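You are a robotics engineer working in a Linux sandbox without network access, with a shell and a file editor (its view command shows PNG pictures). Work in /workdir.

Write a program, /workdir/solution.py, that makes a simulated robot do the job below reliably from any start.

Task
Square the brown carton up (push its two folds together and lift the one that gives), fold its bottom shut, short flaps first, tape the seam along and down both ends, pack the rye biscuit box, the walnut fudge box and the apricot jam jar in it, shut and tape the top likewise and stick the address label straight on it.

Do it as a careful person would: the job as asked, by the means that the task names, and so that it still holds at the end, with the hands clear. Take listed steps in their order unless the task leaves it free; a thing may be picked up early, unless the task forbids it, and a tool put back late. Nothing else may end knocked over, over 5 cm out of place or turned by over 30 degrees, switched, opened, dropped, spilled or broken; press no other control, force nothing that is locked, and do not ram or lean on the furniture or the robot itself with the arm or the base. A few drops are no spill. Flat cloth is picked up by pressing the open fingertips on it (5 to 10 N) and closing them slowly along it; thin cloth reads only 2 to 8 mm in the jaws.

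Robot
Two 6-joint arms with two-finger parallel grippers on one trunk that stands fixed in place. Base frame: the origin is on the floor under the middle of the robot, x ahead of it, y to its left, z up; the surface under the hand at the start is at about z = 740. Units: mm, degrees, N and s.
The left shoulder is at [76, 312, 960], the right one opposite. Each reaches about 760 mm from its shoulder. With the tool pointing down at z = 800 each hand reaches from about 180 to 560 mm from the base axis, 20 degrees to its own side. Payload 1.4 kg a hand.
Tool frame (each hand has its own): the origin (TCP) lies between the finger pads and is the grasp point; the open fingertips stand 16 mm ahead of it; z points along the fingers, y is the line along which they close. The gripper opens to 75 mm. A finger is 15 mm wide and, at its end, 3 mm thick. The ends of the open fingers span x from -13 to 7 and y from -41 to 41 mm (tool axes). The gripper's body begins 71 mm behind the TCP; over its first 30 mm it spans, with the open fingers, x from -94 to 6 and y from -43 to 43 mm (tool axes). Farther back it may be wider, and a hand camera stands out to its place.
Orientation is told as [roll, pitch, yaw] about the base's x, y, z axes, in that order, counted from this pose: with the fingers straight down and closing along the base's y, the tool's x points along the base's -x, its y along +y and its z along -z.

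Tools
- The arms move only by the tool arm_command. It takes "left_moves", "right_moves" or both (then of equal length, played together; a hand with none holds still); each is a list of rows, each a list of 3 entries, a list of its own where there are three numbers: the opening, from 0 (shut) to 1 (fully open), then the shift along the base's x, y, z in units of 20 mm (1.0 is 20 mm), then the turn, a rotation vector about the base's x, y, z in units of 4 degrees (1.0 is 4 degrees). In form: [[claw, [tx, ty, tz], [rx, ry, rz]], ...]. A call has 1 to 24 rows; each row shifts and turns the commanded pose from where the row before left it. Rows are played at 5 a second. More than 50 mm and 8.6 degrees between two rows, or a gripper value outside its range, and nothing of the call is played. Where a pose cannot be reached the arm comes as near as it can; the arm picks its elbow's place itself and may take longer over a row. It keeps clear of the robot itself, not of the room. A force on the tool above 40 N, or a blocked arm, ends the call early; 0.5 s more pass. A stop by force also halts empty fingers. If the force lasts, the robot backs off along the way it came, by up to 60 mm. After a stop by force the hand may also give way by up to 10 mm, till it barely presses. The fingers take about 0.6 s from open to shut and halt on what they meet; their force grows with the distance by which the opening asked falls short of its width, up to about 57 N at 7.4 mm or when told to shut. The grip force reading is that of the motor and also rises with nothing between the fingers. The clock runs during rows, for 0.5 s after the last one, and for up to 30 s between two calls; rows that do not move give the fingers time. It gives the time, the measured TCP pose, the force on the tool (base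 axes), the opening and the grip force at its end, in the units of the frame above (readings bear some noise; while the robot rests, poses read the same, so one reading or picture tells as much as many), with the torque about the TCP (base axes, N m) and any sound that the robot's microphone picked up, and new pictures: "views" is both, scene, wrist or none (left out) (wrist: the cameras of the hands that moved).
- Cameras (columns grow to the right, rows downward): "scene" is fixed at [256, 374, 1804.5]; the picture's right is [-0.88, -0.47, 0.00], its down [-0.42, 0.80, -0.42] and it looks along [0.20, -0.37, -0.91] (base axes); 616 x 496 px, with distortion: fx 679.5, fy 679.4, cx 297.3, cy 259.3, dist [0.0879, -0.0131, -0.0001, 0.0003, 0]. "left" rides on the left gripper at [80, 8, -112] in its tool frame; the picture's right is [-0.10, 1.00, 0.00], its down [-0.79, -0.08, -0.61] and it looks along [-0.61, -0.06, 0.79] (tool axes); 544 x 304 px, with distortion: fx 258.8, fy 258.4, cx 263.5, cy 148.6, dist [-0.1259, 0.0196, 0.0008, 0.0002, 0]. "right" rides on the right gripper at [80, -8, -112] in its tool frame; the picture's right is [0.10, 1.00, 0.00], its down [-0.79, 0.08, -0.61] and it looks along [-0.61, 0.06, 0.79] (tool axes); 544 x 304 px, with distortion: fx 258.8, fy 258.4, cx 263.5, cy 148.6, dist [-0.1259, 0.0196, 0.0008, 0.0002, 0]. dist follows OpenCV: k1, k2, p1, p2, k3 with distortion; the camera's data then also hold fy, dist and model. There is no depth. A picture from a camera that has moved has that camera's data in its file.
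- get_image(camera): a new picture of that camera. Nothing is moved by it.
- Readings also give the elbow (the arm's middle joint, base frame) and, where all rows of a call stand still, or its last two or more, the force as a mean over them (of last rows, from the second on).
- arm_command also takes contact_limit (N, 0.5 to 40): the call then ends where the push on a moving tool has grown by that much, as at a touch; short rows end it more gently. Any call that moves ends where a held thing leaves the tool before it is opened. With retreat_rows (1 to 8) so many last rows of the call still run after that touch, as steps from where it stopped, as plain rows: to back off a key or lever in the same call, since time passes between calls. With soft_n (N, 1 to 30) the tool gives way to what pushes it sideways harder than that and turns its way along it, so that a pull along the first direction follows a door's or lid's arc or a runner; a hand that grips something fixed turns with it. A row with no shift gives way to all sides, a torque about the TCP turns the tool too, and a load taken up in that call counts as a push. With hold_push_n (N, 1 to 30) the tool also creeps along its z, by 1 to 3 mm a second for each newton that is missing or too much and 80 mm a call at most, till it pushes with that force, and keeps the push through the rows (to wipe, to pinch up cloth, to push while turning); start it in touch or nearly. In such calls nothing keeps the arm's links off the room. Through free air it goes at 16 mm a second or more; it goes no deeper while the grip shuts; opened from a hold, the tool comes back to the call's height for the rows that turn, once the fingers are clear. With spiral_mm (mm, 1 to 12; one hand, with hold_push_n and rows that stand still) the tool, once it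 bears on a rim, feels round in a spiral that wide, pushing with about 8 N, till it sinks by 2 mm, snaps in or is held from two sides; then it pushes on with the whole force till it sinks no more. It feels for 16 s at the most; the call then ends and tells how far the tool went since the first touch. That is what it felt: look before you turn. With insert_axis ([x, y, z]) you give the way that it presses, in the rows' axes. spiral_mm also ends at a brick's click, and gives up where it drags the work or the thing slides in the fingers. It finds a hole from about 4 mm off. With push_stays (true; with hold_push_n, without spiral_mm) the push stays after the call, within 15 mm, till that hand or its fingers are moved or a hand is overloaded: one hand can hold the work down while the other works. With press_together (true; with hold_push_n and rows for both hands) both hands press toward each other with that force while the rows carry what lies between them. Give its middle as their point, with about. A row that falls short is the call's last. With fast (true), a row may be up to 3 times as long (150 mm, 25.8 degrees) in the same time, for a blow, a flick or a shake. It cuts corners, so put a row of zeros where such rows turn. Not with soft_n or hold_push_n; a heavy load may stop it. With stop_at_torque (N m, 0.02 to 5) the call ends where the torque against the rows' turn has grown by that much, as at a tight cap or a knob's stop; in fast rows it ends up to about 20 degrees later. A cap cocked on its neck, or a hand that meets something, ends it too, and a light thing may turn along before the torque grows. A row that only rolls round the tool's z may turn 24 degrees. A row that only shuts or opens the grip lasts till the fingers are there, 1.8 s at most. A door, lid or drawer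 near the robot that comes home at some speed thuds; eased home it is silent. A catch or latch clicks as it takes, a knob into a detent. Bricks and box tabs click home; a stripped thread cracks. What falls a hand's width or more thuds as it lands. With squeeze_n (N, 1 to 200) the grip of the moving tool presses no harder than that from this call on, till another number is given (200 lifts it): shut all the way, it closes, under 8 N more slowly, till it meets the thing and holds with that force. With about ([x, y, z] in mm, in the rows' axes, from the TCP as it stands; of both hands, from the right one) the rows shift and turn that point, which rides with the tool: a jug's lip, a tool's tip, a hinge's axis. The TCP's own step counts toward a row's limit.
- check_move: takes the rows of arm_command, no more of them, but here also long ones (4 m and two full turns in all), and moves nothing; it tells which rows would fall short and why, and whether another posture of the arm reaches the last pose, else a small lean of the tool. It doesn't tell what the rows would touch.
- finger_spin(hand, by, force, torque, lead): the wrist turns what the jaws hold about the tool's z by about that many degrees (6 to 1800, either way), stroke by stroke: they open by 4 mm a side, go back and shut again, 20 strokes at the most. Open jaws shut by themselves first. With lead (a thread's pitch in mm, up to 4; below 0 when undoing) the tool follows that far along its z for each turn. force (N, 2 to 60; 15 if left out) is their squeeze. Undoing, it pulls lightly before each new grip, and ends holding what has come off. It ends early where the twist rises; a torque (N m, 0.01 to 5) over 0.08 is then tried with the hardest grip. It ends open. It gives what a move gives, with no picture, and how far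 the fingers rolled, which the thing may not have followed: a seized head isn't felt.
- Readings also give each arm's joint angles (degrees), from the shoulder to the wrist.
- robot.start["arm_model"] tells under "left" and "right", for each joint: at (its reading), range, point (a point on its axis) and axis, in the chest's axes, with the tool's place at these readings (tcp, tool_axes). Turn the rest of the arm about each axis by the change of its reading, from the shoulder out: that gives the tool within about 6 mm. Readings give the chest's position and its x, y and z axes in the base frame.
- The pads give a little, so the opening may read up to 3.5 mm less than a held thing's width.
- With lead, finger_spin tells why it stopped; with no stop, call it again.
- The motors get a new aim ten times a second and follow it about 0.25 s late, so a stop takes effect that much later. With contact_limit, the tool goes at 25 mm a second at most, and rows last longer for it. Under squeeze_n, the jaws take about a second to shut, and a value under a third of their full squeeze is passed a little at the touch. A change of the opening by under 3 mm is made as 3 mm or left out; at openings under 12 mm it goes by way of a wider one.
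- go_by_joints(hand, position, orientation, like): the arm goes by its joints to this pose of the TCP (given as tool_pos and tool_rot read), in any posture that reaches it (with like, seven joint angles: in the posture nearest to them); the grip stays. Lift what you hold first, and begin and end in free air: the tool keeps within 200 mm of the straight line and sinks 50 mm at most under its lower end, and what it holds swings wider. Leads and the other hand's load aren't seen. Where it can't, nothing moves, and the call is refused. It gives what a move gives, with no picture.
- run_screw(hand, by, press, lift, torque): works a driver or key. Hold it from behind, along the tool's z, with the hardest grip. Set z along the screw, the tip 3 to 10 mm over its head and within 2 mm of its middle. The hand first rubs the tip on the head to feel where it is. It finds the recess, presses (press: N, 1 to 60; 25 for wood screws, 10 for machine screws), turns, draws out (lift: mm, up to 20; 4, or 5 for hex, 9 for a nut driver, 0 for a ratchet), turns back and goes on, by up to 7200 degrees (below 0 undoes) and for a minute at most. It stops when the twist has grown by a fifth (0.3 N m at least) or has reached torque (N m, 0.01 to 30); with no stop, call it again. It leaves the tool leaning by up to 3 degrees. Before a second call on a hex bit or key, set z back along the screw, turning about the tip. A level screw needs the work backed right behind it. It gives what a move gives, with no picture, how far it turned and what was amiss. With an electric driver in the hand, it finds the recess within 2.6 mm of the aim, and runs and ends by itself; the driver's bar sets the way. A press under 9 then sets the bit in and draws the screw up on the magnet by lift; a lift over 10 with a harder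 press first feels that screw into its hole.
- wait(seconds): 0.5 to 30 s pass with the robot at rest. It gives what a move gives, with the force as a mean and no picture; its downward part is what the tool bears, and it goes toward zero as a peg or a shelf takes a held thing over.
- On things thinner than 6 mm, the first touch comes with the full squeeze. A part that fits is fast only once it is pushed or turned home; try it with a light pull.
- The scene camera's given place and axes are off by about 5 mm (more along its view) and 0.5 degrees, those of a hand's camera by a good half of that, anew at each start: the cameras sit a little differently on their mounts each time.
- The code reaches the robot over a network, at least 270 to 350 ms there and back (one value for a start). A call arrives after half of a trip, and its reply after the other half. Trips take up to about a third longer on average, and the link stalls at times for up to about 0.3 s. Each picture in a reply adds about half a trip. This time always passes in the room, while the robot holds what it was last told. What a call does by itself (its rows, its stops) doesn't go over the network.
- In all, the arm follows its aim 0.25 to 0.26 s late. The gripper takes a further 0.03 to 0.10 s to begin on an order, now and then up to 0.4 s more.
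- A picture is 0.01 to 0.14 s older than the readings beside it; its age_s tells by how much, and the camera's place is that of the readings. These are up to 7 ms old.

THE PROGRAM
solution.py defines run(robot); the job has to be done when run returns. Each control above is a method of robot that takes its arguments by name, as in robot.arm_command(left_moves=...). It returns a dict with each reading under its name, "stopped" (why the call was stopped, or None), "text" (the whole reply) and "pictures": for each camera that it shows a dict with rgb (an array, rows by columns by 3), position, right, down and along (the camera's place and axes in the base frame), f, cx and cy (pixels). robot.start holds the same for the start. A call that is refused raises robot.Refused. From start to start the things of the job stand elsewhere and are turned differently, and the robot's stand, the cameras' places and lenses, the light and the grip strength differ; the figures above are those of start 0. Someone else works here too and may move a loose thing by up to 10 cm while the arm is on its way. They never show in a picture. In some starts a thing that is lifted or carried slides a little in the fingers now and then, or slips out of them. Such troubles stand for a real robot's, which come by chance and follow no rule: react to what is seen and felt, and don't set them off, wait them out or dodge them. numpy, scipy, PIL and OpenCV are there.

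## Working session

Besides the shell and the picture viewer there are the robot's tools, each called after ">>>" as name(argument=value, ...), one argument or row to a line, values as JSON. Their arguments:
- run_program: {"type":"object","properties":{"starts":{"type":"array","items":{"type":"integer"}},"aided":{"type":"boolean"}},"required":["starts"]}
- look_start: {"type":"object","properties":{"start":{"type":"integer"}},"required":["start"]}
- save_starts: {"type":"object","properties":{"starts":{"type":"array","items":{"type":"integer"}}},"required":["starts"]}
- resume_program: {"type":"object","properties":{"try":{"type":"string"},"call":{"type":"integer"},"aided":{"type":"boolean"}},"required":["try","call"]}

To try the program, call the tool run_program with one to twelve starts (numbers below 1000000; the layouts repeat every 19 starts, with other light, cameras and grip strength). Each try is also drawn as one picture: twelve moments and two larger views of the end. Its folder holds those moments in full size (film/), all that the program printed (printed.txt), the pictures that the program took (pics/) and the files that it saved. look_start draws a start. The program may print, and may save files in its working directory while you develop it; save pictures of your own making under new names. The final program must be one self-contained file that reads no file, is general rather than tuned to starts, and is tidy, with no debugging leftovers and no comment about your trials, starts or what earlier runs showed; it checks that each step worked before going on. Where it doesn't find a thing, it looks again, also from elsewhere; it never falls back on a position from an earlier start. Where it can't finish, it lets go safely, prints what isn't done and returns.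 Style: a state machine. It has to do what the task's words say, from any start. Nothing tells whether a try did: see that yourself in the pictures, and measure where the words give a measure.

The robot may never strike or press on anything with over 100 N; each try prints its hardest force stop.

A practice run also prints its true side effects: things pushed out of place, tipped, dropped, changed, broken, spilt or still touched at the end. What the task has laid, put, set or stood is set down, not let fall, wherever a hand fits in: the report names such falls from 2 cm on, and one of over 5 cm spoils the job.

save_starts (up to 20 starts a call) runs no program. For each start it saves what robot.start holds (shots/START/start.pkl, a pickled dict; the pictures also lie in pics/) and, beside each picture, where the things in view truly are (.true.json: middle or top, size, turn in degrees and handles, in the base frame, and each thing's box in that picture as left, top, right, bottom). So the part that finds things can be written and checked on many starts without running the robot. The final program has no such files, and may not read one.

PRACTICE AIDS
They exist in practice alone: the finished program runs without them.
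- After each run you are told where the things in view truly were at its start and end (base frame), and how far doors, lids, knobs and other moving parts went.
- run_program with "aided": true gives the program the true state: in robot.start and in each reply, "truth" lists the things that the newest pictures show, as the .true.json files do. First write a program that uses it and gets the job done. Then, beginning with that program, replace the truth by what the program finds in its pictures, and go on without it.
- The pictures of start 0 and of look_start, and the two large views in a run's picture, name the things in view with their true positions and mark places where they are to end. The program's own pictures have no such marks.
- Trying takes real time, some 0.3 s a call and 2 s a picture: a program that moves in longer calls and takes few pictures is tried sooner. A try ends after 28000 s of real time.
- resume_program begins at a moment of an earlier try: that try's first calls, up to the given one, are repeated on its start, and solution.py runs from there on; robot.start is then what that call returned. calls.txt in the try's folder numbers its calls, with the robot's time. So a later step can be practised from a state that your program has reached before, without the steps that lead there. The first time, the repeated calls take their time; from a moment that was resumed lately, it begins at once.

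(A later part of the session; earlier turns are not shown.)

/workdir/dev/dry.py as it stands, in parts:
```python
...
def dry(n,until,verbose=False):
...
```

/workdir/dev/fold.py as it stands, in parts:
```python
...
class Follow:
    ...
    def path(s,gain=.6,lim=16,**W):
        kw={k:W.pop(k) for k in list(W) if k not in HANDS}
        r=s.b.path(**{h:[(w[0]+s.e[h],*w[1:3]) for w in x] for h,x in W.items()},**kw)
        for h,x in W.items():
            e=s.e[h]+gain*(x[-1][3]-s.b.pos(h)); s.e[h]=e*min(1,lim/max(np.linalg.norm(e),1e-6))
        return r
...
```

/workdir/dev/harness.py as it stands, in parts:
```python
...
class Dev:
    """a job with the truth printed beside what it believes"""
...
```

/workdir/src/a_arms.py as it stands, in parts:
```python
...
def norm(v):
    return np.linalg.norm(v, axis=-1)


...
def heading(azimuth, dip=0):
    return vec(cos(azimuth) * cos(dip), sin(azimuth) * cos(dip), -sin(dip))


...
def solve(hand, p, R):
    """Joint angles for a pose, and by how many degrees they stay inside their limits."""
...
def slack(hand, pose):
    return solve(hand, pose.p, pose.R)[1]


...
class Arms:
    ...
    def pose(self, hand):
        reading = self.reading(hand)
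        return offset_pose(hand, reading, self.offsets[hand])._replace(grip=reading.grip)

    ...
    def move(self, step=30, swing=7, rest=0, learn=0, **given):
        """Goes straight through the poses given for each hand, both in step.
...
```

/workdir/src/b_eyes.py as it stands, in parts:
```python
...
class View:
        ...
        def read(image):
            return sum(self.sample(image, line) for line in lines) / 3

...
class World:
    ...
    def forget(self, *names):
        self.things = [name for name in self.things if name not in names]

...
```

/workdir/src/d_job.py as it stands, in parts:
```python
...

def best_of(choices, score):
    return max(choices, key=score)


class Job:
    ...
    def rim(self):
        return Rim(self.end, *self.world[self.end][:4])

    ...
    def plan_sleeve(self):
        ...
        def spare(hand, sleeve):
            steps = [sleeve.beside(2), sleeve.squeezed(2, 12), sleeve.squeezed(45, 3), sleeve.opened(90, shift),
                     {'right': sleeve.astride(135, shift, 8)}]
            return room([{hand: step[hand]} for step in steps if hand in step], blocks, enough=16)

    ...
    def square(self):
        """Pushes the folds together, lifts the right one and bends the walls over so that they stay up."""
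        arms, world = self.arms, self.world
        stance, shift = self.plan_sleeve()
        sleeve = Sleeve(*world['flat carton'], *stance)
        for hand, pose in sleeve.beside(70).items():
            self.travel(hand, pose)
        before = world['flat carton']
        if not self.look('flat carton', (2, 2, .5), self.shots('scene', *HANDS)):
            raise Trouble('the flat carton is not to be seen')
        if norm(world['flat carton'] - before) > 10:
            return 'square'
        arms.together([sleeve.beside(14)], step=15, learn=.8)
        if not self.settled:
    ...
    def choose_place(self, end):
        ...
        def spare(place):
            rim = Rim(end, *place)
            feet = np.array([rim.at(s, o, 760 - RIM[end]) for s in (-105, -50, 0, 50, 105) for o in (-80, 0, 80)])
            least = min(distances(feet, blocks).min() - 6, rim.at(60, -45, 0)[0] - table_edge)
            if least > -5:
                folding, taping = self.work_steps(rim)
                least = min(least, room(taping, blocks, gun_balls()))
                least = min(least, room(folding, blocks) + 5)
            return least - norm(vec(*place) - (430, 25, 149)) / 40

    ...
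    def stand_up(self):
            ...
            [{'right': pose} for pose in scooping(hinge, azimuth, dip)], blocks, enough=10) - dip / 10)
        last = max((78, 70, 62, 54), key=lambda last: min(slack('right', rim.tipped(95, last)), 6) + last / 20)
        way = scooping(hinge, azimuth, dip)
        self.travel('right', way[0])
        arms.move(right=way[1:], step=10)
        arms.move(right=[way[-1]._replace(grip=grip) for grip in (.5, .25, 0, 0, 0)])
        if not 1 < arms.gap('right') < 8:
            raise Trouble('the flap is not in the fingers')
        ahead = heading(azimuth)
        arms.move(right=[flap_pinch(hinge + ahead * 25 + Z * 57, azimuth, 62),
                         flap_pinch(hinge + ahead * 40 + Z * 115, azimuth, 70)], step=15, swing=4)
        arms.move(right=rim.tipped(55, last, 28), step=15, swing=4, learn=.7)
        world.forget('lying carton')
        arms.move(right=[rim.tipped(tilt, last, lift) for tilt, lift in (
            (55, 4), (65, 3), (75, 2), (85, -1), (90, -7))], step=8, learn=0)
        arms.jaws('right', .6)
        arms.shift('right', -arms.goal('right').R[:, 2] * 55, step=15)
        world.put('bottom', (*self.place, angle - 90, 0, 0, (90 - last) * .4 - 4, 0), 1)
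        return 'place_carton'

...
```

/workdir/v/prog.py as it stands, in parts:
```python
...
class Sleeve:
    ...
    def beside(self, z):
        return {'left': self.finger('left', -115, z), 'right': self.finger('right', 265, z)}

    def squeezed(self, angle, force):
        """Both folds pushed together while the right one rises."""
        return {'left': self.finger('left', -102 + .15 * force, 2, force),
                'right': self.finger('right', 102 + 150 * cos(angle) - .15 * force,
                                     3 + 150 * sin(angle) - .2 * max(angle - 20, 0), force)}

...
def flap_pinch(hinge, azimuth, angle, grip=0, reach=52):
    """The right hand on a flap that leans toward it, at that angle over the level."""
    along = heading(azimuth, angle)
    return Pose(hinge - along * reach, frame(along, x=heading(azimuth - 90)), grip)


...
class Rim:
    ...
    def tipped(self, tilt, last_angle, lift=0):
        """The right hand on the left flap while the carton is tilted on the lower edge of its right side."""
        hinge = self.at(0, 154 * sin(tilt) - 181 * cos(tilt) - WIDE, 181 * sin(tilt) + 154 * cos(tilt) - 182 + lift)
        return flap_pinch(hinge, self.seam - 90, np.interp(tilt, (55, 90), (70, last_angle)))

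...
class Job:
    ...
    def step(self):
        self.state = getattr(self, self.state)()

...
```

```bash
cd /workdir; python - <<'E'
import re
s=open('src/d_job.py').read()
s=s.replace('''def best_of(choices, score):
    return max(choices, key=score)
''','''def first_reachable(hand, poses):
    return max(poses, key=lambda pose: min(slack(hand, pose), 5))
''')
s=s.replace('''            steps = [sleeve.beside(2), sleeve.squeezed(2, 12)''','''            steps = [sleeve.beside(45), sleeve.beside(2), sleeve.squeezed(2, 12)''')
s=s.replace("sleeve.beside(70)","sleeve.beside(45)")
s=s.replace('''        ahead = heading(azimuth)
        arms.move(right=[flap_pinch(hinge + ahead * 25 + Z * 57, azimuth, 62),
                         flap_pinch(hinge + ahead * 40 + Z * 115, azimuth, 70)], step=15, swing=4)
        arms.move(right=rim.tipped(55, last, 28), step=15, swing=4, learn=.7)
''','''        lifting = [first_reachable('right', [flap_pinch(hinge + heading(azimuth) * ahead + Z * up, azimuth, angle)
                                             for angle in range(62, 20, -4)]) for ahead, up in ((15, 55), (20, 105))]
        arms.move(right=lifting + [rim.tipped(55, last, 24)], step=15, swing=4, learn=.7)
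''')
s=s.replace("return least - norm(vec(*place) - (430, 25, 149)) / 40","return least - norm((vec(*place) - (430, 25, 149)) / (20, 20, 2))")
open('src/d_job.py','w').write(s)
E
cd dev; (timeout 500 python dry.py "range(0,19,2)" > /tmp/a.txt &  timeout 500 python dry.py "range(1,19,2)" > /tmp/b.txt; wait); cat /tmp/a.txt /tmp/b.txt | sed 's/np.float64//g'
```

```text
0 [462. -18. 150.] 306
2 [437.  28. 150.] 305
4 [425.  58. 153.] 303 square:(16, 'l', 4, 134)(-16, 'r', 'fing', 'feeder', 59)
6 [425.   20.  148.5] 303 square:(16, 'l', 4, 130)(0, 'l', 'fing', 'rye bi', 56)
8 [406.  20. 144.] 300
10 [444.  20. 150.] 301
12 [450.  28. 150.] 313 square:(0, 'r', 3, 56)(-11, 'r', 'fing', 'feeder', 65) stand_up:(0, 'r', 4, 195)(47, 'l', 'upper', 'body', 195)
14 [425.   20.  148.5] 345 square:(16, 'r', 4, 34)(-11, 'r', 'fing', 'feeder', 87)
16 [444.  20. 150.] 312 stand_up:(1, 'r', 4, 223)(12, 'r', 'fing', 'body', 203)
18 [425.   65.  154.5] 304
1 [419.  20. 150.] 317 square:(16, 'l', 4, 138)(-1, 'r', 'body', 'feeder', 69) stand_up:(-11, 'r', 4, 229)(-7, 'r', 'tip', 'body', 210)
3 [444.  20. 150.] 314
5 [419.  35. 150.] 308 stand_up:(1, 'r', 4, 223)(6, 'r', 'tip', 'body', 203)
7 [444.  20. 150.] 295
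9 [431.  20. 150.] 305 square:(16, 'l', 4, 134)(-13, 'r', 'fing', 'feeder', 60)
11 [444.  20. 150.] 317
13 [437.  28. 150.] 308 stand_up:(-3, 'r', 4, 219)(32, 'r', 'fing', 'body', 199)
15 [444.  20. 150.] 327 stand_up:(-1, 'r', 4, 235)(47, 'l', 'upper', 'body', 192)
17 [431.  50. 153.] 315 stand_up:(-17, 'r', 4, 225)(35, 'r', 'fing', 'body', 204)
```

```bash
cd /workdir/dev; cat > /tmp/t.py <<'E'
import sys; sys.path.insert(0,'/workdir/dev')
from dry import *
for n in (17,1):
    j,o=dry(n,['stand_up']); r=j.arms.robot; print(j.world['lying carton'])
    def hook(x):
        A=j.arms; old=A.reply; A.reply=x; p=A.pose('right'); A.reply=old; q,s=solve('right',p.p,p.R)
        if s<4: print(r.rows,p.p,p.R[:,2]*10,q,round(s))
    r.hook=hook; j.step()
E
timeout 200 python /tmp/t.py
```

```text
[ 327.7  -10.6 -121.    79.     0. ]
199 [215.3  39.9 954.8] [ 3.5 -2.1 -9.1] [ 73.8  39.   61.4  86.1 113.2  16.1] 2
220 [264.2  10.5 979.7] [ 3.9 -2.3 -8.9] [ 67.3  35.8  61.7  86.7 116.7   9.3] 1
221 [266.7   9.  993.1] [ 4.  -2.4 -8.8] [ 67.2  36.3  58.1  89.9 117.7   9.3] -2
222 [ 267.8    8.3 1005.6] [ 4.  -2.4 -8.8] [ 67.1  37.   54.1  93.2 117.7   9.1] -5
223 [ 268.8    7.7 1018.1] [ 4.  -2.4 -8.8] [ 66.9  38.   49.5  96.7 117.7   8.9] -9
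224 [ 269.9    7.  1030.6] [ 4.  -2.4 -8.8] [ 66.7  39.4  44.  100.6 117.7   8.7] -13
225 [ 271.     6.4 1043.1] [ 4.  -2.4 -8.8] [ 66.6  41.6  37.2 105.2 117.7   8.5] -17
226 [ 276.3    5.5 1043.3] [ 4.1 -2.2 -8.9] [ 66.2  39.2  41.4 101.5 117.7   3.7] -13
227 [ 281.6    4.7 1043.6] [ 4.2 -1.9 -8.9] [ 65.8  36.9  45.1  98.  117.5  -1.1] -10
228 [ 286.9    3.8 1043.9] [ 4.3 -1.6 -8.9] [ 65.4  34.7  48.5  94.7 117.1  -6. ] -7
229 [ 292.2    2.9 1044.1] [ 4.3 -1.3 -8.9] [ 64.9  32.7  51.7  91.6 116.6 -10.9] -4
230 [ 297.5    2.  1044.4] [ 4.3 -1.1 -8.9] [ 64.4  30.8  54.7  88.6 115.9 -15.8] -1
231 [ 302.8    1.2 1044.7] [ 4.3 -0.8 -9. ] [ 63.8  29.   57.4  85.8 115.1 -20.7] 2
[ 267.3  -28.2 -119.    79.     0. ]
224 [203.   -9.4 979.7] [ 4.  -2.2 -8.9] [ 75.   25.9  76.9  84.1 116.1  15.6] 4
225 [205.6 -10.8 993.1] [ 4.1 -2.3 -8.8] [ 74.9  26.1  73.9  87.2 117.1  15.7] 1
226 [ 206.7  -11.4 1005.6] [ 4.1 -2.3 -8.8] [ 74.7  26.3  70.8  90.1 117.1  15.5] -2
227 [ 207.8  -12.  1018.1] [ 4.1 -2.3 -8.8] [ 74.5  26.7  67.4  93.  117.2  15.2] -5
228 [ 208.8  -12.6 1030.6] [ 4.1 -2.3 -8.8] [ 74.4  27.2  63.7  96.1 117.2  15. ] -8
229 [ 209.9  -13.2 1043.1] [ 4.1 -2.3 -8.8] [ 74.2  28.   59.5  99.3 117.2  14.8] -11
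230 [ 217.5  -14.5 1043.4] [ 4.2 -2.  -8.9] [ 73.5  26.4  61.8  96.6 117.3   9.7] -9
231 [ 225.   -15.8 1043.6] [ 4.3 -1.7 -8.9] [ 72.7  24.8  64.1  93.8 117.3   4.5] -6
232 [ 232.5  -17.1 1043.9] [ 4.3 -1.5 -8.9] [ 71.9  23.1  66.3  91.  117.1  -0.7] -3
233 [ 240.   -18.3 1044.2] [ 4.3 -1.2 -8.9] [ 71.1  21.5  68.5  88.3 116.7  -6. ] 0
234 [ 247.5  -19.6 1044.5] [ 4.4 -0.9 -9. ] [ 70.1  19.9  70.5  85.6 116.2 -11.4] 2
```

```bash
cd /workdir; python - <<'E'
s=open('src/d_job.py').read()
a=s.index("        lifting = [first"); b=s.index("        world.forget('lying carton')")
s=s[:a]+'''        lifted = flap_pinch(hinge + heading(azimuth) * 10 + Z * 25, azimuth, dip)
        arms.move(right=[lifted, rim.tipped(55, last, 12)], step=15, swing=4, learn=.7)
'''+s[b:]
s=s.replace('''def first_reachable(hand, poses):
    return max(poses, key=lambda pose: min(slack(hand, pose), 5))


''','')
open('src/d_job.py','w').write(s)
E
cd dev; (timeout 500 python dry.py "(0,16,12,13)" > /tmp/a.txt &  timeout 500 python dry.py "(1,17,5,15)" > /tmp/b.txt; wait); cat /tmp/a.txt /tmp/b.txt | sed 's/np.float64//g'
cat > /workdir/solution.py <<'E'
import sys; sys.path.insert(0,'/workdir/dev')
from harness import *
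def run(robot):
    Dev(robot).run(until=('fold_short',))
E
```

```text
0 [462. -18. 150.] 298
16 [444.  20. 150.] 304
12 [450.  28. 150.] 306 square:(0, 'r', 3, 56)(-11, 'r', 'fing', 'feeder', 65) stand_up:(0, 'r', 4, 195)(47, 'l', 'upper', 'body', 195)
13 [437.  28. 150.] 300
1 [419.  20. 150.] 309 square:(16, 'l', 4, 138)(-1, 'r', 'body', 'feeder', 69) stand_up:(5, 'r', 4, 203)(-7, 'r', 'tip', 'body', 210)
17 [431.  50. 153.] 307
5 [419.  35. 150.] 301
15 [444.  20. 150.] 315
```

>>> run_program(
  starts=[7,4,17],
  aided=true,
)

```text
start 7: the program ran to its end; ended at 120 s after 45 calls; force stops 1, the hardest at 45 N; side effects: none; picture: runs/090_start7/film.png
truly, at the start (base frame, mm): brown carton middle [359.0, 25.0, 742.0], turned -90.0 degrees; rye biscuit box middle [400.0, 240.0, 760.0], turned -90.0 degrees; brown carton inside top [312.0, 25.0, 818.0], turned -90.0 degrees; walnut fudge box middle [305.0, 212.0, 758.0], turned -80.0 degrees; apricot jam jar middle [495.0, 230.0, 765.0], turned -90.0 degrees; address label middle [485.0, -320.0, 815.0], turned -90.0 degrees; brown carton back wall middle [359.0, -125.0, 751.0], turned to 178.0 degrees (shut 90.0, open 0.0); brown carton back bottom flap middle [268.0, -125.0, 751.0], turned to 0.0 degrees (shut 90.0, open 0.0); brown carton back top flap middle [451.0, -125.0, 751.0], turned to 0.0 degrees (shut 90.0, open 0.0); brown carton front bottom flap middle [268.0, 25.0, 742.0], turned to 0.0 degrees (shut 90.0, open 0.0); brown carton left wall middle [359.0, 50.0, 748.0], turned to 2.0 degrees (shut 90.0, open 0.0); brown carton left bottom flap middle [272.0, 50.0, 748.0], turned to 0.0 degrees (shut 90.0, open 0.0); brown carton left top flap middle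 [447.0, 50.0, 748.0], turned to 0.0 degrees (shut 90.0, open 0.0); brown carton front top flap middle [451.0, 25.0, 742.0], turned to 0.0 degrees (shut 90.0, open 0.0); label feeder middle [515.0, -320.0, 777.0], turned -90.0 degrees; red tape gun middle [386.0, -455.0, 769.0], turned 0.0 degrees
truly, at the end (base frame, mm): brown carton middle [359.0, 25.0, 742.0], turned -90.0 degrees; rye biscuit box middle [400.0, 240.0, 760.0], turned -90.0 degrees; brown carton inside top [312.0, 25.0, 818.0], turned -90.0 degrees; walnut fudge box middle [305.0, 212.0, 758.0], turned -80.0 degrees; apricot jam jar middle [495.0, 230.0, 765.0], turned -90.0 degrees; address label middle [485.0, -320.0, 815.0], turned -90.0 degrees; brown carton right wall middle [360.0, -150.0, 744.0], turned to 2.0 degrees (shut 90.0, open 0.0); brown carton left wall middle [359.0, 50.0, 748.0], turned to 2.0 degrees (shut 90.0, open 0.0); brown carton back wall middle [359.0, -125.0, 751.0], turned to 178.0 degrees (shut 90.0, open 0.0); brown carton right bottom flap middle [272.0, -150.0, 744.0], turned to -0.0 degrees (shut 90.0, open 0.0); brown carton right top flap middle [447.0, -150.0, 744.0], turned to -0.0 degrees (shut 90.0, open 0.0); brown carton left bottom flap middle [272.0, 50.0, 748.0], turned to 0.0 degrees (shut 90.0, open 0.0); brown carton left top flap middle [447.0, 50.0, 748.0], turned to 0.0 degrees (shut 90.0, open 0.0); brown carton back bottom flap middle [268.0, -125.0, 751.0], turned to 0.0 degrees (shut 90.0, open 0.0); brown carton back top flap middle [451.0, -125.0, 751.0], turned to 0.0 degrees (shut 90.0, open 0.0); brown carton front bottom flap middle [268.0, 25.0, 742.0], turned to 0.0 degrees (shut 90.0, open 0.0)
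truly, parts that move: brown carton back wall turns from 90 (shut) to 0 (open) degrees: 178 at the start, 178 to 178 on the way, 178 at the end; brown carton back bottom flap turns from 90 (shut) to 0 (open) degrees: 0 at the start, 0 to 0 on the way, 0 at the end; brown carton back top flap turns from 90 (shut) to 0 (open) degrees: 0 at the start, 0 to 0 on the way, 0 at the end; brown carton front bottom flap turns from 90 (shut) to 0 (open) degrees: 0 at the start, 0 to 0 on the way, 0 at the end; brown carton left wall turns from 90 (shut) to 0 (open) degrees: 2 at the start, 2 to 2 on the way, 2 at the end; brown carton left bottom flap turns from 90 (shut) to 0 (open) degrees: 0 at the start, 0 to 0 on the way, 0 at the end; brown carton left top flap turns from 90 (shut) to 0 (open) degrees: 0 at the start, 0 to 0 on the way, 0 at the end; brown carton front top flap turns from 90 (shut) to 0 (open) degrees: 0 at the start, 0 to 0 on the way, 0 at the end
 survey fl(-7,1) fe(-4,2) gu(-5,3) ry(-9,0) wa(-8,0) ap(-9,1)
== 36 square bot (47s)
 [41] look flat ca ok true(359,25,-90) err(-7,1,1) s110/212 l60/110 r91/130
   [44] ['stopped in row 1 (right hand): the force on the tool passed its limit at 45 N (the readings are from after the']
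TROUBLE square Blocked('stopped in row 1 (right hand): the force on the tool passed its limit at 45 N (the readings are from after the stop); the commanded pose is now the measured one') arms.move(**{hand: sleeve.beside(z)[hand] for hand in hands}, step=8)
 [45]  true(359,25,-90)

start 4: the program ran to its end; ended at 112 s after 43 calls; force stops 1, the hardest at 40 N; side effects: parcel label feed is still touched; picture: runs/090_start4/film.png
truly, at the start (base frame, mm): brown carton middle [410.0, 197.0, 742.0], turned -85.0 degrees; rye biscuit box middle [388.0, 397.0, 760.0], turned 87.0 degrees; brown carton inside top [363.0, 193.0, 818.0], turned -85.0 degrees; walnut fudge box middle [269.0, 373.0, 758.0], turned 120.0 degrees; apricot jam jar middle [472.0, 416.0, 765.0], turned -69.0 degrees; address label middle [440.0, -148.0, 815.0], turned -90.0 degrees; brown carton back bottom flap middle [332.0, 40.0, 751.0], turned to 0.0 degrees (shut 90.0, open 0.0); brown carton back wall middle [423.0, 48.0, 751.0], turned to 178.0 degrees (shut 90.0, open 0.0); brown carton front bottom flap middle [319.0, 189.0, 742.0], turned to 0.0 degrees (shut 90.0, open 0.0); brown carton left bottom flap middle [321.0, 215.0, 748.0], turned to 0.0 degrees (shut 90.0, open 0.0); brown carton left wall middle [408.0, 222.0, 748.0], turned to 2.0 degrees (shut 90.0, open 0.0); brown carton back top flap middle [514.0, 56.0, 751.0], turned to 0.0 degrees (shut 90.0, open 0.0); brown carton left top flap middle [495.0, 230.0, 748.0], turned to 0.0 degrees (shut 90.0, open 0.0); label feeder middle [471.0, -148.0, 777.0], turned -90.0 degrees; brown carton front top flap middle [501.0, 205.0, 742.0], turned to 0.0 degrees (shut 90.0, open 0.0); parcel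 leaflet middle [691.0, 33.0, 873.0], turned -95.0 degrees
truly, at the end (base frame, mm): brown carton middle [410.0, 197.0, 742.0], turned -85.0 degrees; rye biscuit box middle [388.0, 397.0, 760.0], turned 87.0 degrees; brown carton inside top [363.0, 193.0, 818.0], turned -85.0 degrees; walnut fudge box middle [269.0, 373.0, 758.0], turned 120.0 degrees; apricot jam jar middle [472.0, 416.0, 765.0], turned -69.0 degrees; address label middle [440.0, -148.0, 815.0], turned -90.0 degrees; brown carton right wall middle [425.0, 23.0, 744.0], turned to 2.0 degrees (shut 90.0, open 0.0); brown carton back wall middle [423.0, 48.0, 751.0], turned to 178.0 degrees (shut 90.0, open 0.0); brown carton left wall middle [408.0, 222.0, 748.0], turned to 2.0 degrees (shut 90.0, open 0.0); brown carton right bottom flap middle [338.0, 15.0, 744.0], turned to -0.0 degrees (shut 90.0, open 0.0); brown carton left bottom flap middle [321.0, 215.0, 748.0], turned to 0.0 degrees (shut 90.0, open 0.0); brown carton back bottom flap middle [332.0, 40.0, 751.0], turned to 0.0 degrees (shut 90.0, open 0.0); label feeder middle [471.0, -148.0, 777.0], turned -90.0 degrees; brown carton right top flap middle [512.0, 30.0, 744.0], turned to -0.0 degrees (shut 90.0, open 0.0); brown carton front bottom flap middle [319.0, 189.0, 742.0], turned to 0.0 degrees (shut 90.0, open 0.0); brown carton back top flap middle [514.0, 56.0, 751.0], turned to 0.0 degrees (shut 90.0, open 0.0)
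truly, parts that move: brown carton back bottom flap turns from 90 (shut) to 0 (open) degrees: 0 at the start, 0 to 0 on the way, 0 at the end; brown carton back wall turns from 90 (shut) to 0 (open) degrees: 178 at the start, 178 to 178 on the way, 178 at the end; brown carton front bottom flap turns from 90 (shut) to 0 (open) degrees: 0 at the start, 0 to 0 on the way, 0 at the end; brown carton left bottom flap turns from 90 (shut) to 0 (open) degrees: 0 at the start, 0 to 0 on the way, 0 at the end; brown carton left wall turns from 90 (shut) to 0 (open) degrees: 2 at the start, 2 to 2 on the way, 2 at the end; brown carton back top flap turns from 90 (shut) to 0 (open) degrees: 0 at the start, 0 to 0 on the way, 0 at the end; brown carton left top flap turns from 90 (shut) to 0 (open) degrees: 0 at the start, 0 to 0 on the way, 0 at the end; brown carton front top flap turns from 90 (shut) to 0 (open) degrees: 0 at the start, 0 to 0 on the way, 0 at the end
 survey fl(14,-3) fe(6,-5) gu(1,-1) ry(17,-4) wa(17,-2) ap(17,-6)
== 36 square bot (42s)
 [41] look flat ca ok true(410,197,-85) err(14,-4,-1) s136/200 l62/108 r87/134
   [42] ['stopped in row 3 (right hand): the force on the tool passed its limit at 40 N (the readings are from after the']
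TROUBLE square Blocked('stopped in row 3 (right hand): the force on the tool passed its limit at 40 N (the readings are from after the stop); the commanded pose is now the measured one') return self.move(**{hand: [step[hand] for step in steps] for hand in s
 [43]  true(410,197,-85)

start 17: the program ran to its end; ended at 133 s after 49 calls; force stops 1, the hardest at 40 N; side effects: none; picture: runs/090_start17/film.png
truly, at the start (base frame, mm): rye biscuit box middle [431.0, 424.0, 760.0], turned -55.0 degrees; brown carton inside top [365.0, 142.0, 818.0], turned -121.0 degrees; walnut fudge box middle [281.0, 378.0, 758.0], turned 2.0 degrees; apricot jam jar middle [532.0, 348.0, 765.0], turned -98.0 degrees; address label middle [481.0, -161.0, 815.0], turned -89.0 degrees; red tape gun middle [418.0, -348.0, 769.0], turned -13.0 degrees; brown carton left bottom flap middle [343.0, 184.0, 748.0], turned to 0.0 degrees (shut 90.0, open 0.0); brown carton front bottom flap middle [327.0, 165.0, 742.0], turned to 0.0 degrees (shut 90.0, open 0.0); brown carton left wall middle [418.0, 139.0, 748.0], turned to 2.0 degrees (shut 90.0, open 0.0); label feeder middle [512.0, -160.0, 777.0], turned -89.0 degrees; brown carton back bottom flap middle [250.0, 36.0, 751.0], turned to 0.0 degrees (shut 90.0, open 0.0); brown carton right top flap middle [390.0, -77.0, 744.0], turned to -0.0 degrees (shut 90.0, open 0.0); brown carton right bottom flap middle [240.0, 12.0, 744.0], turned to -0.0 degrees (shut 90.0, open 0.0); brown carton left top flap middle [493.0, 95.0, 748.0], turned to 0.0 degrees (shut 90.0, open 0.0); brown carton back wall middle [328.0, -11.0, 751.0], turned to 178.0 degrees (shut 90.0, open 0.0); brown carton back top flap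 middle [407.0, -58.0, 751.0], turned to 0.0 degrees (shut 90.0, open 0.0)
truly, at the end (base frame, mm): brown carton middle [390.0, 76.0, 742.0], turned -120.0 degrees; rye biscuit box middle [431.0, 424.0, 760.0], turned -55.0 degrees; brown carton inside top [349.0, 99.0, 819.0], turned -120.0 degrees; walnut fudge box middle [281.0, 378.0, 758.0], turned 2.0 degrees; apricot jam jar middle [532.0, 348.0, 765.0], turned -98.0 degrees; address label middle [481.0, -161.0, 815.0], turned -89.0 degrees; brown carton left wall middle [402.0, 98.0, 748.0], turned to 2.0 degrees (shut 90.0, open 0.0); brown carton left bottom flap middle [327.0, 141.0, 748.0], turned to 0.1 degrees (shut 90.0, open 0.0); brown carton front bottom flap middle [311.0, 121.0, 742.0], turned to -0.0 degrees (shut 90.0, open 0.0); brown carton left top flap middle [478.0, 54.0, 749.0], turned to -0.5 degrees (shut 90.0, open 0.0); brown carton back wall middle [315.0, -54.0, 751.0], turned to 178.0 degrees (shut 90.0, open 0.0); brown carton back bottom flap middle [236.0, -9.0, 751.0], turned to -0.3 degrees (shut 90.0, open 0.0); brown carton right bottom flap middle [227.0, -33.0, 745.0], turned to 0.3 degrees (shut 90.0, open 0.0); brown carton front top flap middle [469.0, 30.0, 742.0], turned to 0.9 degrees (shut 90.0, open 0.0); brown carton back top flap middle [395.0, -100.0, 751.0], turned to 0.1 degrees (shut 90.0, open 0.0); brown carton right top flap middle [379.0, -120.0, 744.0], turned to 0.2 degrees (shut 90.0, open 0.0)
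truly, parts that move: brown carton left bottom flap turns from 90 (shut) to 0 (open) degrees: 0 at the start, 0 to 0.1 on the way, 0.1 at the end; brown carton front bottom flap turns from 90 (shut) to 0 (open) degrees: 0 at the start, 0 to 0 on the way, -0 at the end; brown carton left wall turns from 90 (shut) to 0 (open) degrees: 2 at the start, 2 to 2 on the way, 2 at the end; brown carton back bottom flap turns from 90 (shut) to 0 (open) degrees: 0 at the start, -0.3 to 0 on the way, -0.3 at the end; brown carton right top flap turns from 90 (shut) to 0 (open) degrees: -0 at the start, -0 to 0.2 on the way, 0.2 at the end; brown carton right bottom flap turns from 90 (shut) to 0 (open) degrees: -0 at the start, -0 to 0.3 on the way, 0.3 at the end; brown carton left top flap turns from 90 (shut) to 0 (open) degrees: 0 at the start, -0.5 to 0 on the way, -0.5 at the end; brown carton back wall turns from 90 (shut) to 0 (open) degrees: 178 at the start, 178 to 178 on the way, 178 at the end
 survey fl(-10,1) fe(-9,2) ry(-12,0) wa(-12,0) ap(-14,1) gu(-8,1)
== 37 square bot (51s)
 [42] look flat ca ok true(405,118,-121) err(-10,3,1) s98/130 l78/104 r86/172
   [48] ['stopped in row 14 (left hand): the force on the tool passed its limit at 40 N (the readings are from after the']
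TROUBLE square Blocked('stopped in row 14 (left hand): the force on the tool passed its limit at 40 N (the readings are from after the stop); the commanded pose is now the measured one') return self.move(**{hand: [step[hand] for step in steps] for hand in s
 [49]  true(390,76,-120)
```

View /workdir/runs/090_start17/film.png

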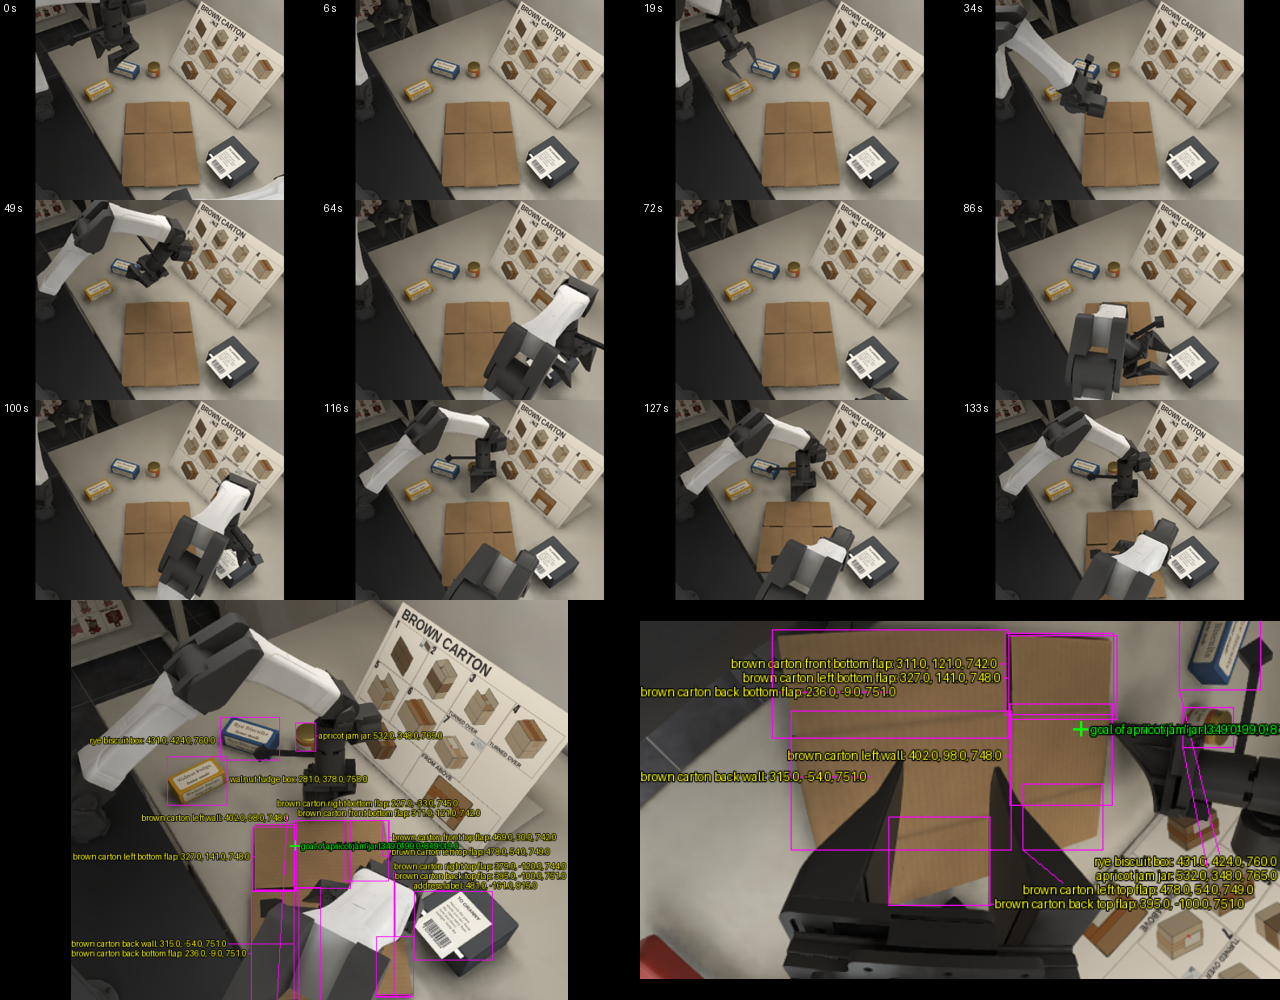

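```bash
cd /workdir; python - <<'E'
import json
for r in ('090_start17','090_start7'):
  L=[json.loads(l) for l in open(f'runs/{r}/log.jsonl')]
  print(L[-2].keys()); 
  for l in L[-9:]: print(str(l)[:100], [x for x in str(l).split('\\n') if 'pos' in x[:16] or 'ft_force' in x[:16]])
E
cat runs/020_start7/solution.py | cut -c1-250
```

```text
import sys; sys.path.insert(0,'/workdir/dev')
from lib import *
def run(robot):
    b=Bot(robot); b.verb=25; D=rpy(0,0,0)
    RL=rpy(-33,0,0); RR=rpy(24,0,0); x=340; G=44; b.grip['right']=G/75
    tip=lambda t,R: t-R@V(0,0,16)
    def pose(th,dz=0,y1=-8):
        t=np.radians(th); c=V(x,y1-200-150*np.cos(t),745+150*np.sin(t)) # top of fold 2
        low=V(0,-3+12*np.cos(t)/np.sin(t),-12+dz)
        return (c+low-RR@V(0,-G/2,16),RR,G/75)
    b.img(); b.angles()
    lo=100
    for hold in (0,0,20,0):
        b.path(right=[pose(t,-8) for t in np.arange(lo,136,5)],v=8); b.img(); b.show(hold,'right'); b.angles()
        if hold: b.wait(hold)
        b.path(right=[pose(t,0) for t in range(135,99,-5)]+[pose(t,3) for t in range(100,69,-5)],v=8); b.img(); b.angles('back')
        b.wait(5); b.img(); b.angles('5 s')
        lo=int(b.T['right wall']['now'])
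        b.path(right=[pose(t,3) for t in range(70,lo+1,5)]+[pose(lo+3,-8)],v=8);Traceback (most recent call last):
  File "<stdin>", line 3, in <module>
FileNotFoundError: [Errno 2] No such file or directory: 'runs/090_start17/log.jsonl'
```

```bash
cd /workdir; head -5 runs/020_start7/calls.txt | cut -c1-200; for r in 017 018 019; do echo == $r; cat runs/${r}_start*/solution.py | cut -c1-240; head -30 runs/${r}_start*/printed.txt | cut -c1-220; done; cat runs/090_start17/calls.txt | tail -9 | cut -c1-200
```

```text
1 1.9 s arm_command
2 4.4 s arm_command
3 6.2 s arm_command
4 7.7 s arm_command
5 8.1 s get_image
== 017
import sys; sys.path.insert(0,'/workdir/dev')
from lib import *
def run(robot):
    b=Bot(robot); b.verb=25; D=rpy(0,0,0)
    RL=rpy(-33,0,0); RR=rpy(24,0,0); x=334
    tip=lambda t,R: t-R@V(0,0,16)
    def pose(y1,th,low=12,ins=0):
        t=np.radians(th); u=V(0,-np.cos(t),np.sin(t)); n=V(0,-np.sin(t),-np.cos(t))
        return (tip(V(x,y1+3,748),RL),RL),(tip(V(x,y1-200,742)+u*(150-low)+n*(3-ins),RR),RR)
    b.mv('right',*pose(-8,124)[1],v=6); b.img(); b.angles()
    b.by('left',V(0,110,50),v=15); b.mv('left',V(x,280,900),D); b.img(); b.angles('left away')
    for top in (135,150,165):
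        y1=b.T['brown carton']['centre'][1]+92
        b.path(right=[pose(y1,t)[1] for t in range(125,top+1,5)],v=8); b.img(); b.show(top,'right'); b.angles()
        b.path(right=[pose(y1,t)[1] for t in range(top,124,-5)],v=8); b.img(); b.angles('back')
    for lo in (110,100,90,80):
        b.path(right=[pose(y1,t)[1] for t in (lo+10,lo+5,lo)],v=8); b.img(); b.angles(lo)
    b.wait(20); b.img(); b.angles()
     bbf=0 bw=57 fbf=0 ftf=0 lbf=0 ltf=3 lw=123 rbf=0 rtf=-0 rw=123 (349,-104,745,-93,1)
    left away bbf=0 btf=-0 bw=64 fbf=0 lbf=0 ltf=1 lw=116 rbf=0 rtf=-0 rw=116 (351,-87,742,-92,0)
[7] 135 |r (335,-104,857) e(1,2,0) F(0,-1,1) g0
     bbf=0 btf=-0 bw=94 fbf=0 lbf=0 ltf=1 lw=86 rbf=0 rtf=-0 rw=86 (357,10,742,-94,0)
    back bbf=0 btf=-0 bw=101 fbf=0 lbf=0 ltf=1 lw=79 rbf=0 rtf=-0 rw=79 (357,10,742,-94,0)
[11] 150 |r (333,13,828) e(-1,0,-1) F(-2,-4,2) g0
     bbf=0 bw=76 fbf=0 ftf=0 lbf=0 ltf=2 lw=104 rbf=0 rtf=-0 rw=104 (348,103,742,-91,0)
    back bbf=0 btf=-0 bw=104 fbf=0 lbf=0 ltf=2 lw=76 rbf=0 rtf=-0 rw=76 (347,114,742,-91,0)
  [15] note ['stopped in row 4 (right h']
[15] STOP stopped in row 4 (right hand): the force on the tool passed its limit at 41 N (the readings are from after the stop); the commanded pose is now the me |l (334,307,904) e(0,27,4) F(0,1,0) g0 |r (322,73,812) e(0,
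== 018
import sys; sys.path.insert(0,'/workdir/dev')
from lib import *
def run(robot):
    b=Bot(robot); b.verb=25; D=rpy(0,0,0)
    RL=rpy(-33,0,0); RR=rpy(24,0,0); x=345
    tip=lambda t,R: t-R@V(0,0,16)
    b.mv('right',V(x,-250,900),v=15); b.mv('right',V(x,-240,930),RR)
    b.by('left',V(0,110,50),v=15); b.mv('left',V(x,280,900),D); b.img(); b.angles('left away')
    R=rpy(10,0,0)
    for top in (130,140,150):
        y1=b.T['brown carton']['centre'][1]+100; th=b.T['left wall']['now']
        def pose(th,dz=0):
            t=np.radians(th); return tip(V(x,y1-200+25-150*np.cos(t),745+150*np.sin(t)+dz),R),R
        b.mv('right',*pose(th,15)); b.mv('right',*pose(th,-3),v=4); b.img(); b.show('touch','right'); b.angles()
        b.path(right=[pose(t,-3) for t in np.arange(th,top+1,5)],v=8); b.img(); b.show(top,'right'); b.angles()
        b.path(right=[pose(t,4) for t in range(top,89,-5)]+[pose(90,20)],v=8); b.img(); b.angles('back')
    b.wait(20); b.img(); b.angles()
    left away bbf=0 btf=-0 bw=119 fbf=0 ftf=0 lbf=0 lw=61 rbf=0 rtf=-0 rw=61 (355,-100,742,-89,0)
[8] touch |r (345,-249,889) e(0,2,0) F(0,-1,2) g0
     bbf=0 btf=-0 bw=123 fbf=0 ftf=0 lw=57 rbf=0 rtf=-0 rw=57 (354,-95,742,-89,0)
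[11] 130 |r (344,-80,871) e(0,0,0) F(-2,-2,1) g0
     bbf=0 btf=-0 bw=135 fbf=0 ftf=0 lbf=0 ltf=1 lw=45 rbf=0 rw=45 (354,-59,742,-91,0)
    back bbf=0 btf=-0 bw=135 fbf=0 lbf=0 ltf=1 lw=45 rbf=0 rtf=-0 rw=45 (354,-59,742,-91,0)
[16] touch |r (346,-241,865) e(1,2,1) F(0,0,2) g0
     bbf=0 btf=-0 bw=137 fbf=0 lw=43 rbf=-0 rtf=-0 rw=43 (354,-57,742,-91,0)
[19] 140 |r (346,-20,856) e(1,2,2) F(-3,-2,0) g0
     bbf=0 btf=-0 bw=137 fbf=0 lbf=0 ltf=1 lw=43 rbf=-0 rtf=-0 rw=43 (354,-57,742,-91,0)
    back bbf=0 btf=-0 bw=137 fbf=0 lbf=0 ltf=1 lw=43 rbf=-0 rtf=-0 rw=43 (354,-57,742,-91,0)
[24] touch |r (346,-243,861) e(0,2,2) F(1,0,2) g0
     bbf=0 btf=-0 bw=139 fbf=0 lw=41 rbf=-0 rtf=-0 rw=41 (354,-56,742,-91,0)
[27] 150 |r (346,-6,839) e(2,2,1) F(0,-1,1) g0
     bbf=0 btf=-0 bw=139 fbf=0 lbf=0 ltf=1 lw=41 rbf=-0 rtf=-0 rw=41 (354,-56,742,-91,0)
    back bbf=0 btf=-0 bw=139 fbf=0 lbf=0 ltf=1 lw=41 rbf=-0 rtf=-0 rw=41 (354,-56,742,-91,0)
     bbf=0 btf=-0 bw=139 fbf=0 lbf=0 ltf=1 lw=41 rbf=-0 rtf=-0 rw=41 (354,-56,742,-91,0)
== 019
import sys; sys.path.insert(0,'/workdir/dev')
from lib import *
def run(robot):
    b=Bot(robot); b.verb=25; D=rpy(0,0,0)
    RL=rpy(-33,0,0); RR=rpy(24,0,0); x=340; G=44
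    tip=lambda t,R: t-R@V(0,0,16)
    def pose(y1,th,dz=0):
        t=np.radians(th); c=V(x,y1-200-150*np.cos(t),745+150*np.sin(t)) # top of fold 2
        low=V(0,-3-12/np.tan(t)*0+12*np.cos(t)/np.sin(t),-12+dz)
        return (tip(V(x,y1+3,748),RL),RL),(c+low-RR@V(0,-G/2,16),RR,G/75)
    b.mv('right',V(x-10,-240,900)); b.mv('left',*pose(112,48)[0])
    b.mv('right',pose(112,48)[1][0]+V(0,-10,30),RR,G/75,v=15);b.mv('right',pose(112,48)[1][0]+V(0,-10,0),v=15)
    P=[pose(112-(th-48)/42*120,th) for th in range(48,91,6)]
    b.path(left=[p[0] for p in P],right=[p[1] for p in P],v=8); b.img(); b.show(); b.angles()
    b.mv('right',*pose(-8,100)[1],v=6); b.img(); b.show(); b.angles()
    b.mv('right',*pose(-8,100,-8)[1],v=6); b.img(); b.show(); b.angles()
    b.by('left',V(0,110,50),v=15); b.mv('left',V(x,280,900),D); b.img(); b.angles('left away')
    for top in (130,140,150):
        b.path(right=[pose(-8,t,-8)[1] for t in np.arange(100,top+1,5)],v=8); b.img(); b.show(top,'right'); b.angles()
        b.path(right=[pose(-8,t,-4)[1] for t in range(top,99,-5)],v=8); b.img(); b.angles('back')
        b.path(right=[pose(-8,t,0)[1] for t in range(100,74,-5)],v=8); b.img(); b.angles('back')
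        b.path(right=[pose(-8,t,-8)[1] for t in range(75,101,5)],v=8);
[6]  |l (338,7,760) e(-2,3,-1) F(-2,2,-1) g0 |r (339,-199,907) e(-1,-1,0) F(2,0,0) g44
     bbf=0 btf=-0 bw=96 fbf=0 lbf=0 ltf=2 lw=84 rbf=0 rw=84 (349,-98,742,-90,0)
[8]  |l (338,6,760) e(-2,3,-1) F(-2,3,1) g0 |r (338,-176,906) e(-2,-3,1) F(-2,-3,2) g44
     bbf=0 btf=-0 bw=87 fbf=0 lbf=0 ltf=2 lw=93 rbf=0 rw=93 (349,-98,742,-90,0)
[10]  |l (339,7,760) e(-1,3,-1) F(-1,5,1) g0 |r (338,-172,903) e(-2,1,7) F(2,-4,14) g45
     bbf=0 btf=-0 bw=85 fbf=0 lbf=0 ltf=6 lw=95 rbf=0 rw=95 (350,-98,742,-91,0)
    left away bbf=0 btf=-0 bw=83 fbf=0 lbf=0 ltf=1 lw=97 rbf=0 rw=97 (350,-98,742,-91,0)
[15] 130 |r (339,-105,870) e(-1,6,6) F(-2,1,3) g44
     bbf=0 btf=-0 bw=50 fbf=0 lbf=0 ltf=1 lw=130 rbf=0 rw=130 (350,-98,742,-91,0)
    back bbf=0 btf=-0 bw=78 fbf=0 lbf=0 ltf=1 lw=102 rbf=0 rtf=-0 rw=102 (350,-98,742,-91,0)
    back bbf=0 btf=-0 bw=106 fbf=0 ftf=0 lbf=0 lw=74 rbf=0 rw=74 (350,-98,742,-91,0)
[22] 140 |r (338,-93,858) e(-2,4,14) F(1,-8,22) g44
     bbf=0 btf=-0 bw=45 fbf=0 lbf=0 ltf=1 lw=135 rbf=0 rw=135 (349,-96,742,-91,0)
    back bbf=0 btf=-0 bw=77 fbf=0 lbf=0 ltf=1 lw=103 rbf=0 rtf=-0 rw=103 (349,-96,742,-91,0)
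    back bbf=0 btf=-0 bw=99 fbf=0 lbf=0 lw=81 rbf=0 rtf=-0 rw=81 (349,-96,742,-91,0)
[29] 150 |r (334,-70,850) e(-6,19,26) F(-1,-10,29) g44
     bbf=0 btf=-0 bw=45 fbf=0 ftf=0 lbf=-0 lw=135 rbf=0 rtf=-0 rw=135 (346,-61,742,-91,0)
    back bbf=0 btf=-0 bw=77 fbf=0 lbf=-0 ltf=1 lw=103 rbf=0 rtf=-0 rw=103 (346,-89,742,-91,0)
    back bbf=0 btf=-0 bw=89 fbf=0 lw=91 rbf=0 rtf=-0 rw=91 (346,-89,742,-91,0)
41 116.7 s get_image
42 117.2 s get_image
43 119.0 s arm_command
44 120.5 s arm_command
45 121.6 s arm_command
46 127.2 s arm_command
47 128.6 s arm_command
48 132.3 s arm_command
49 132.6 s get_image
```

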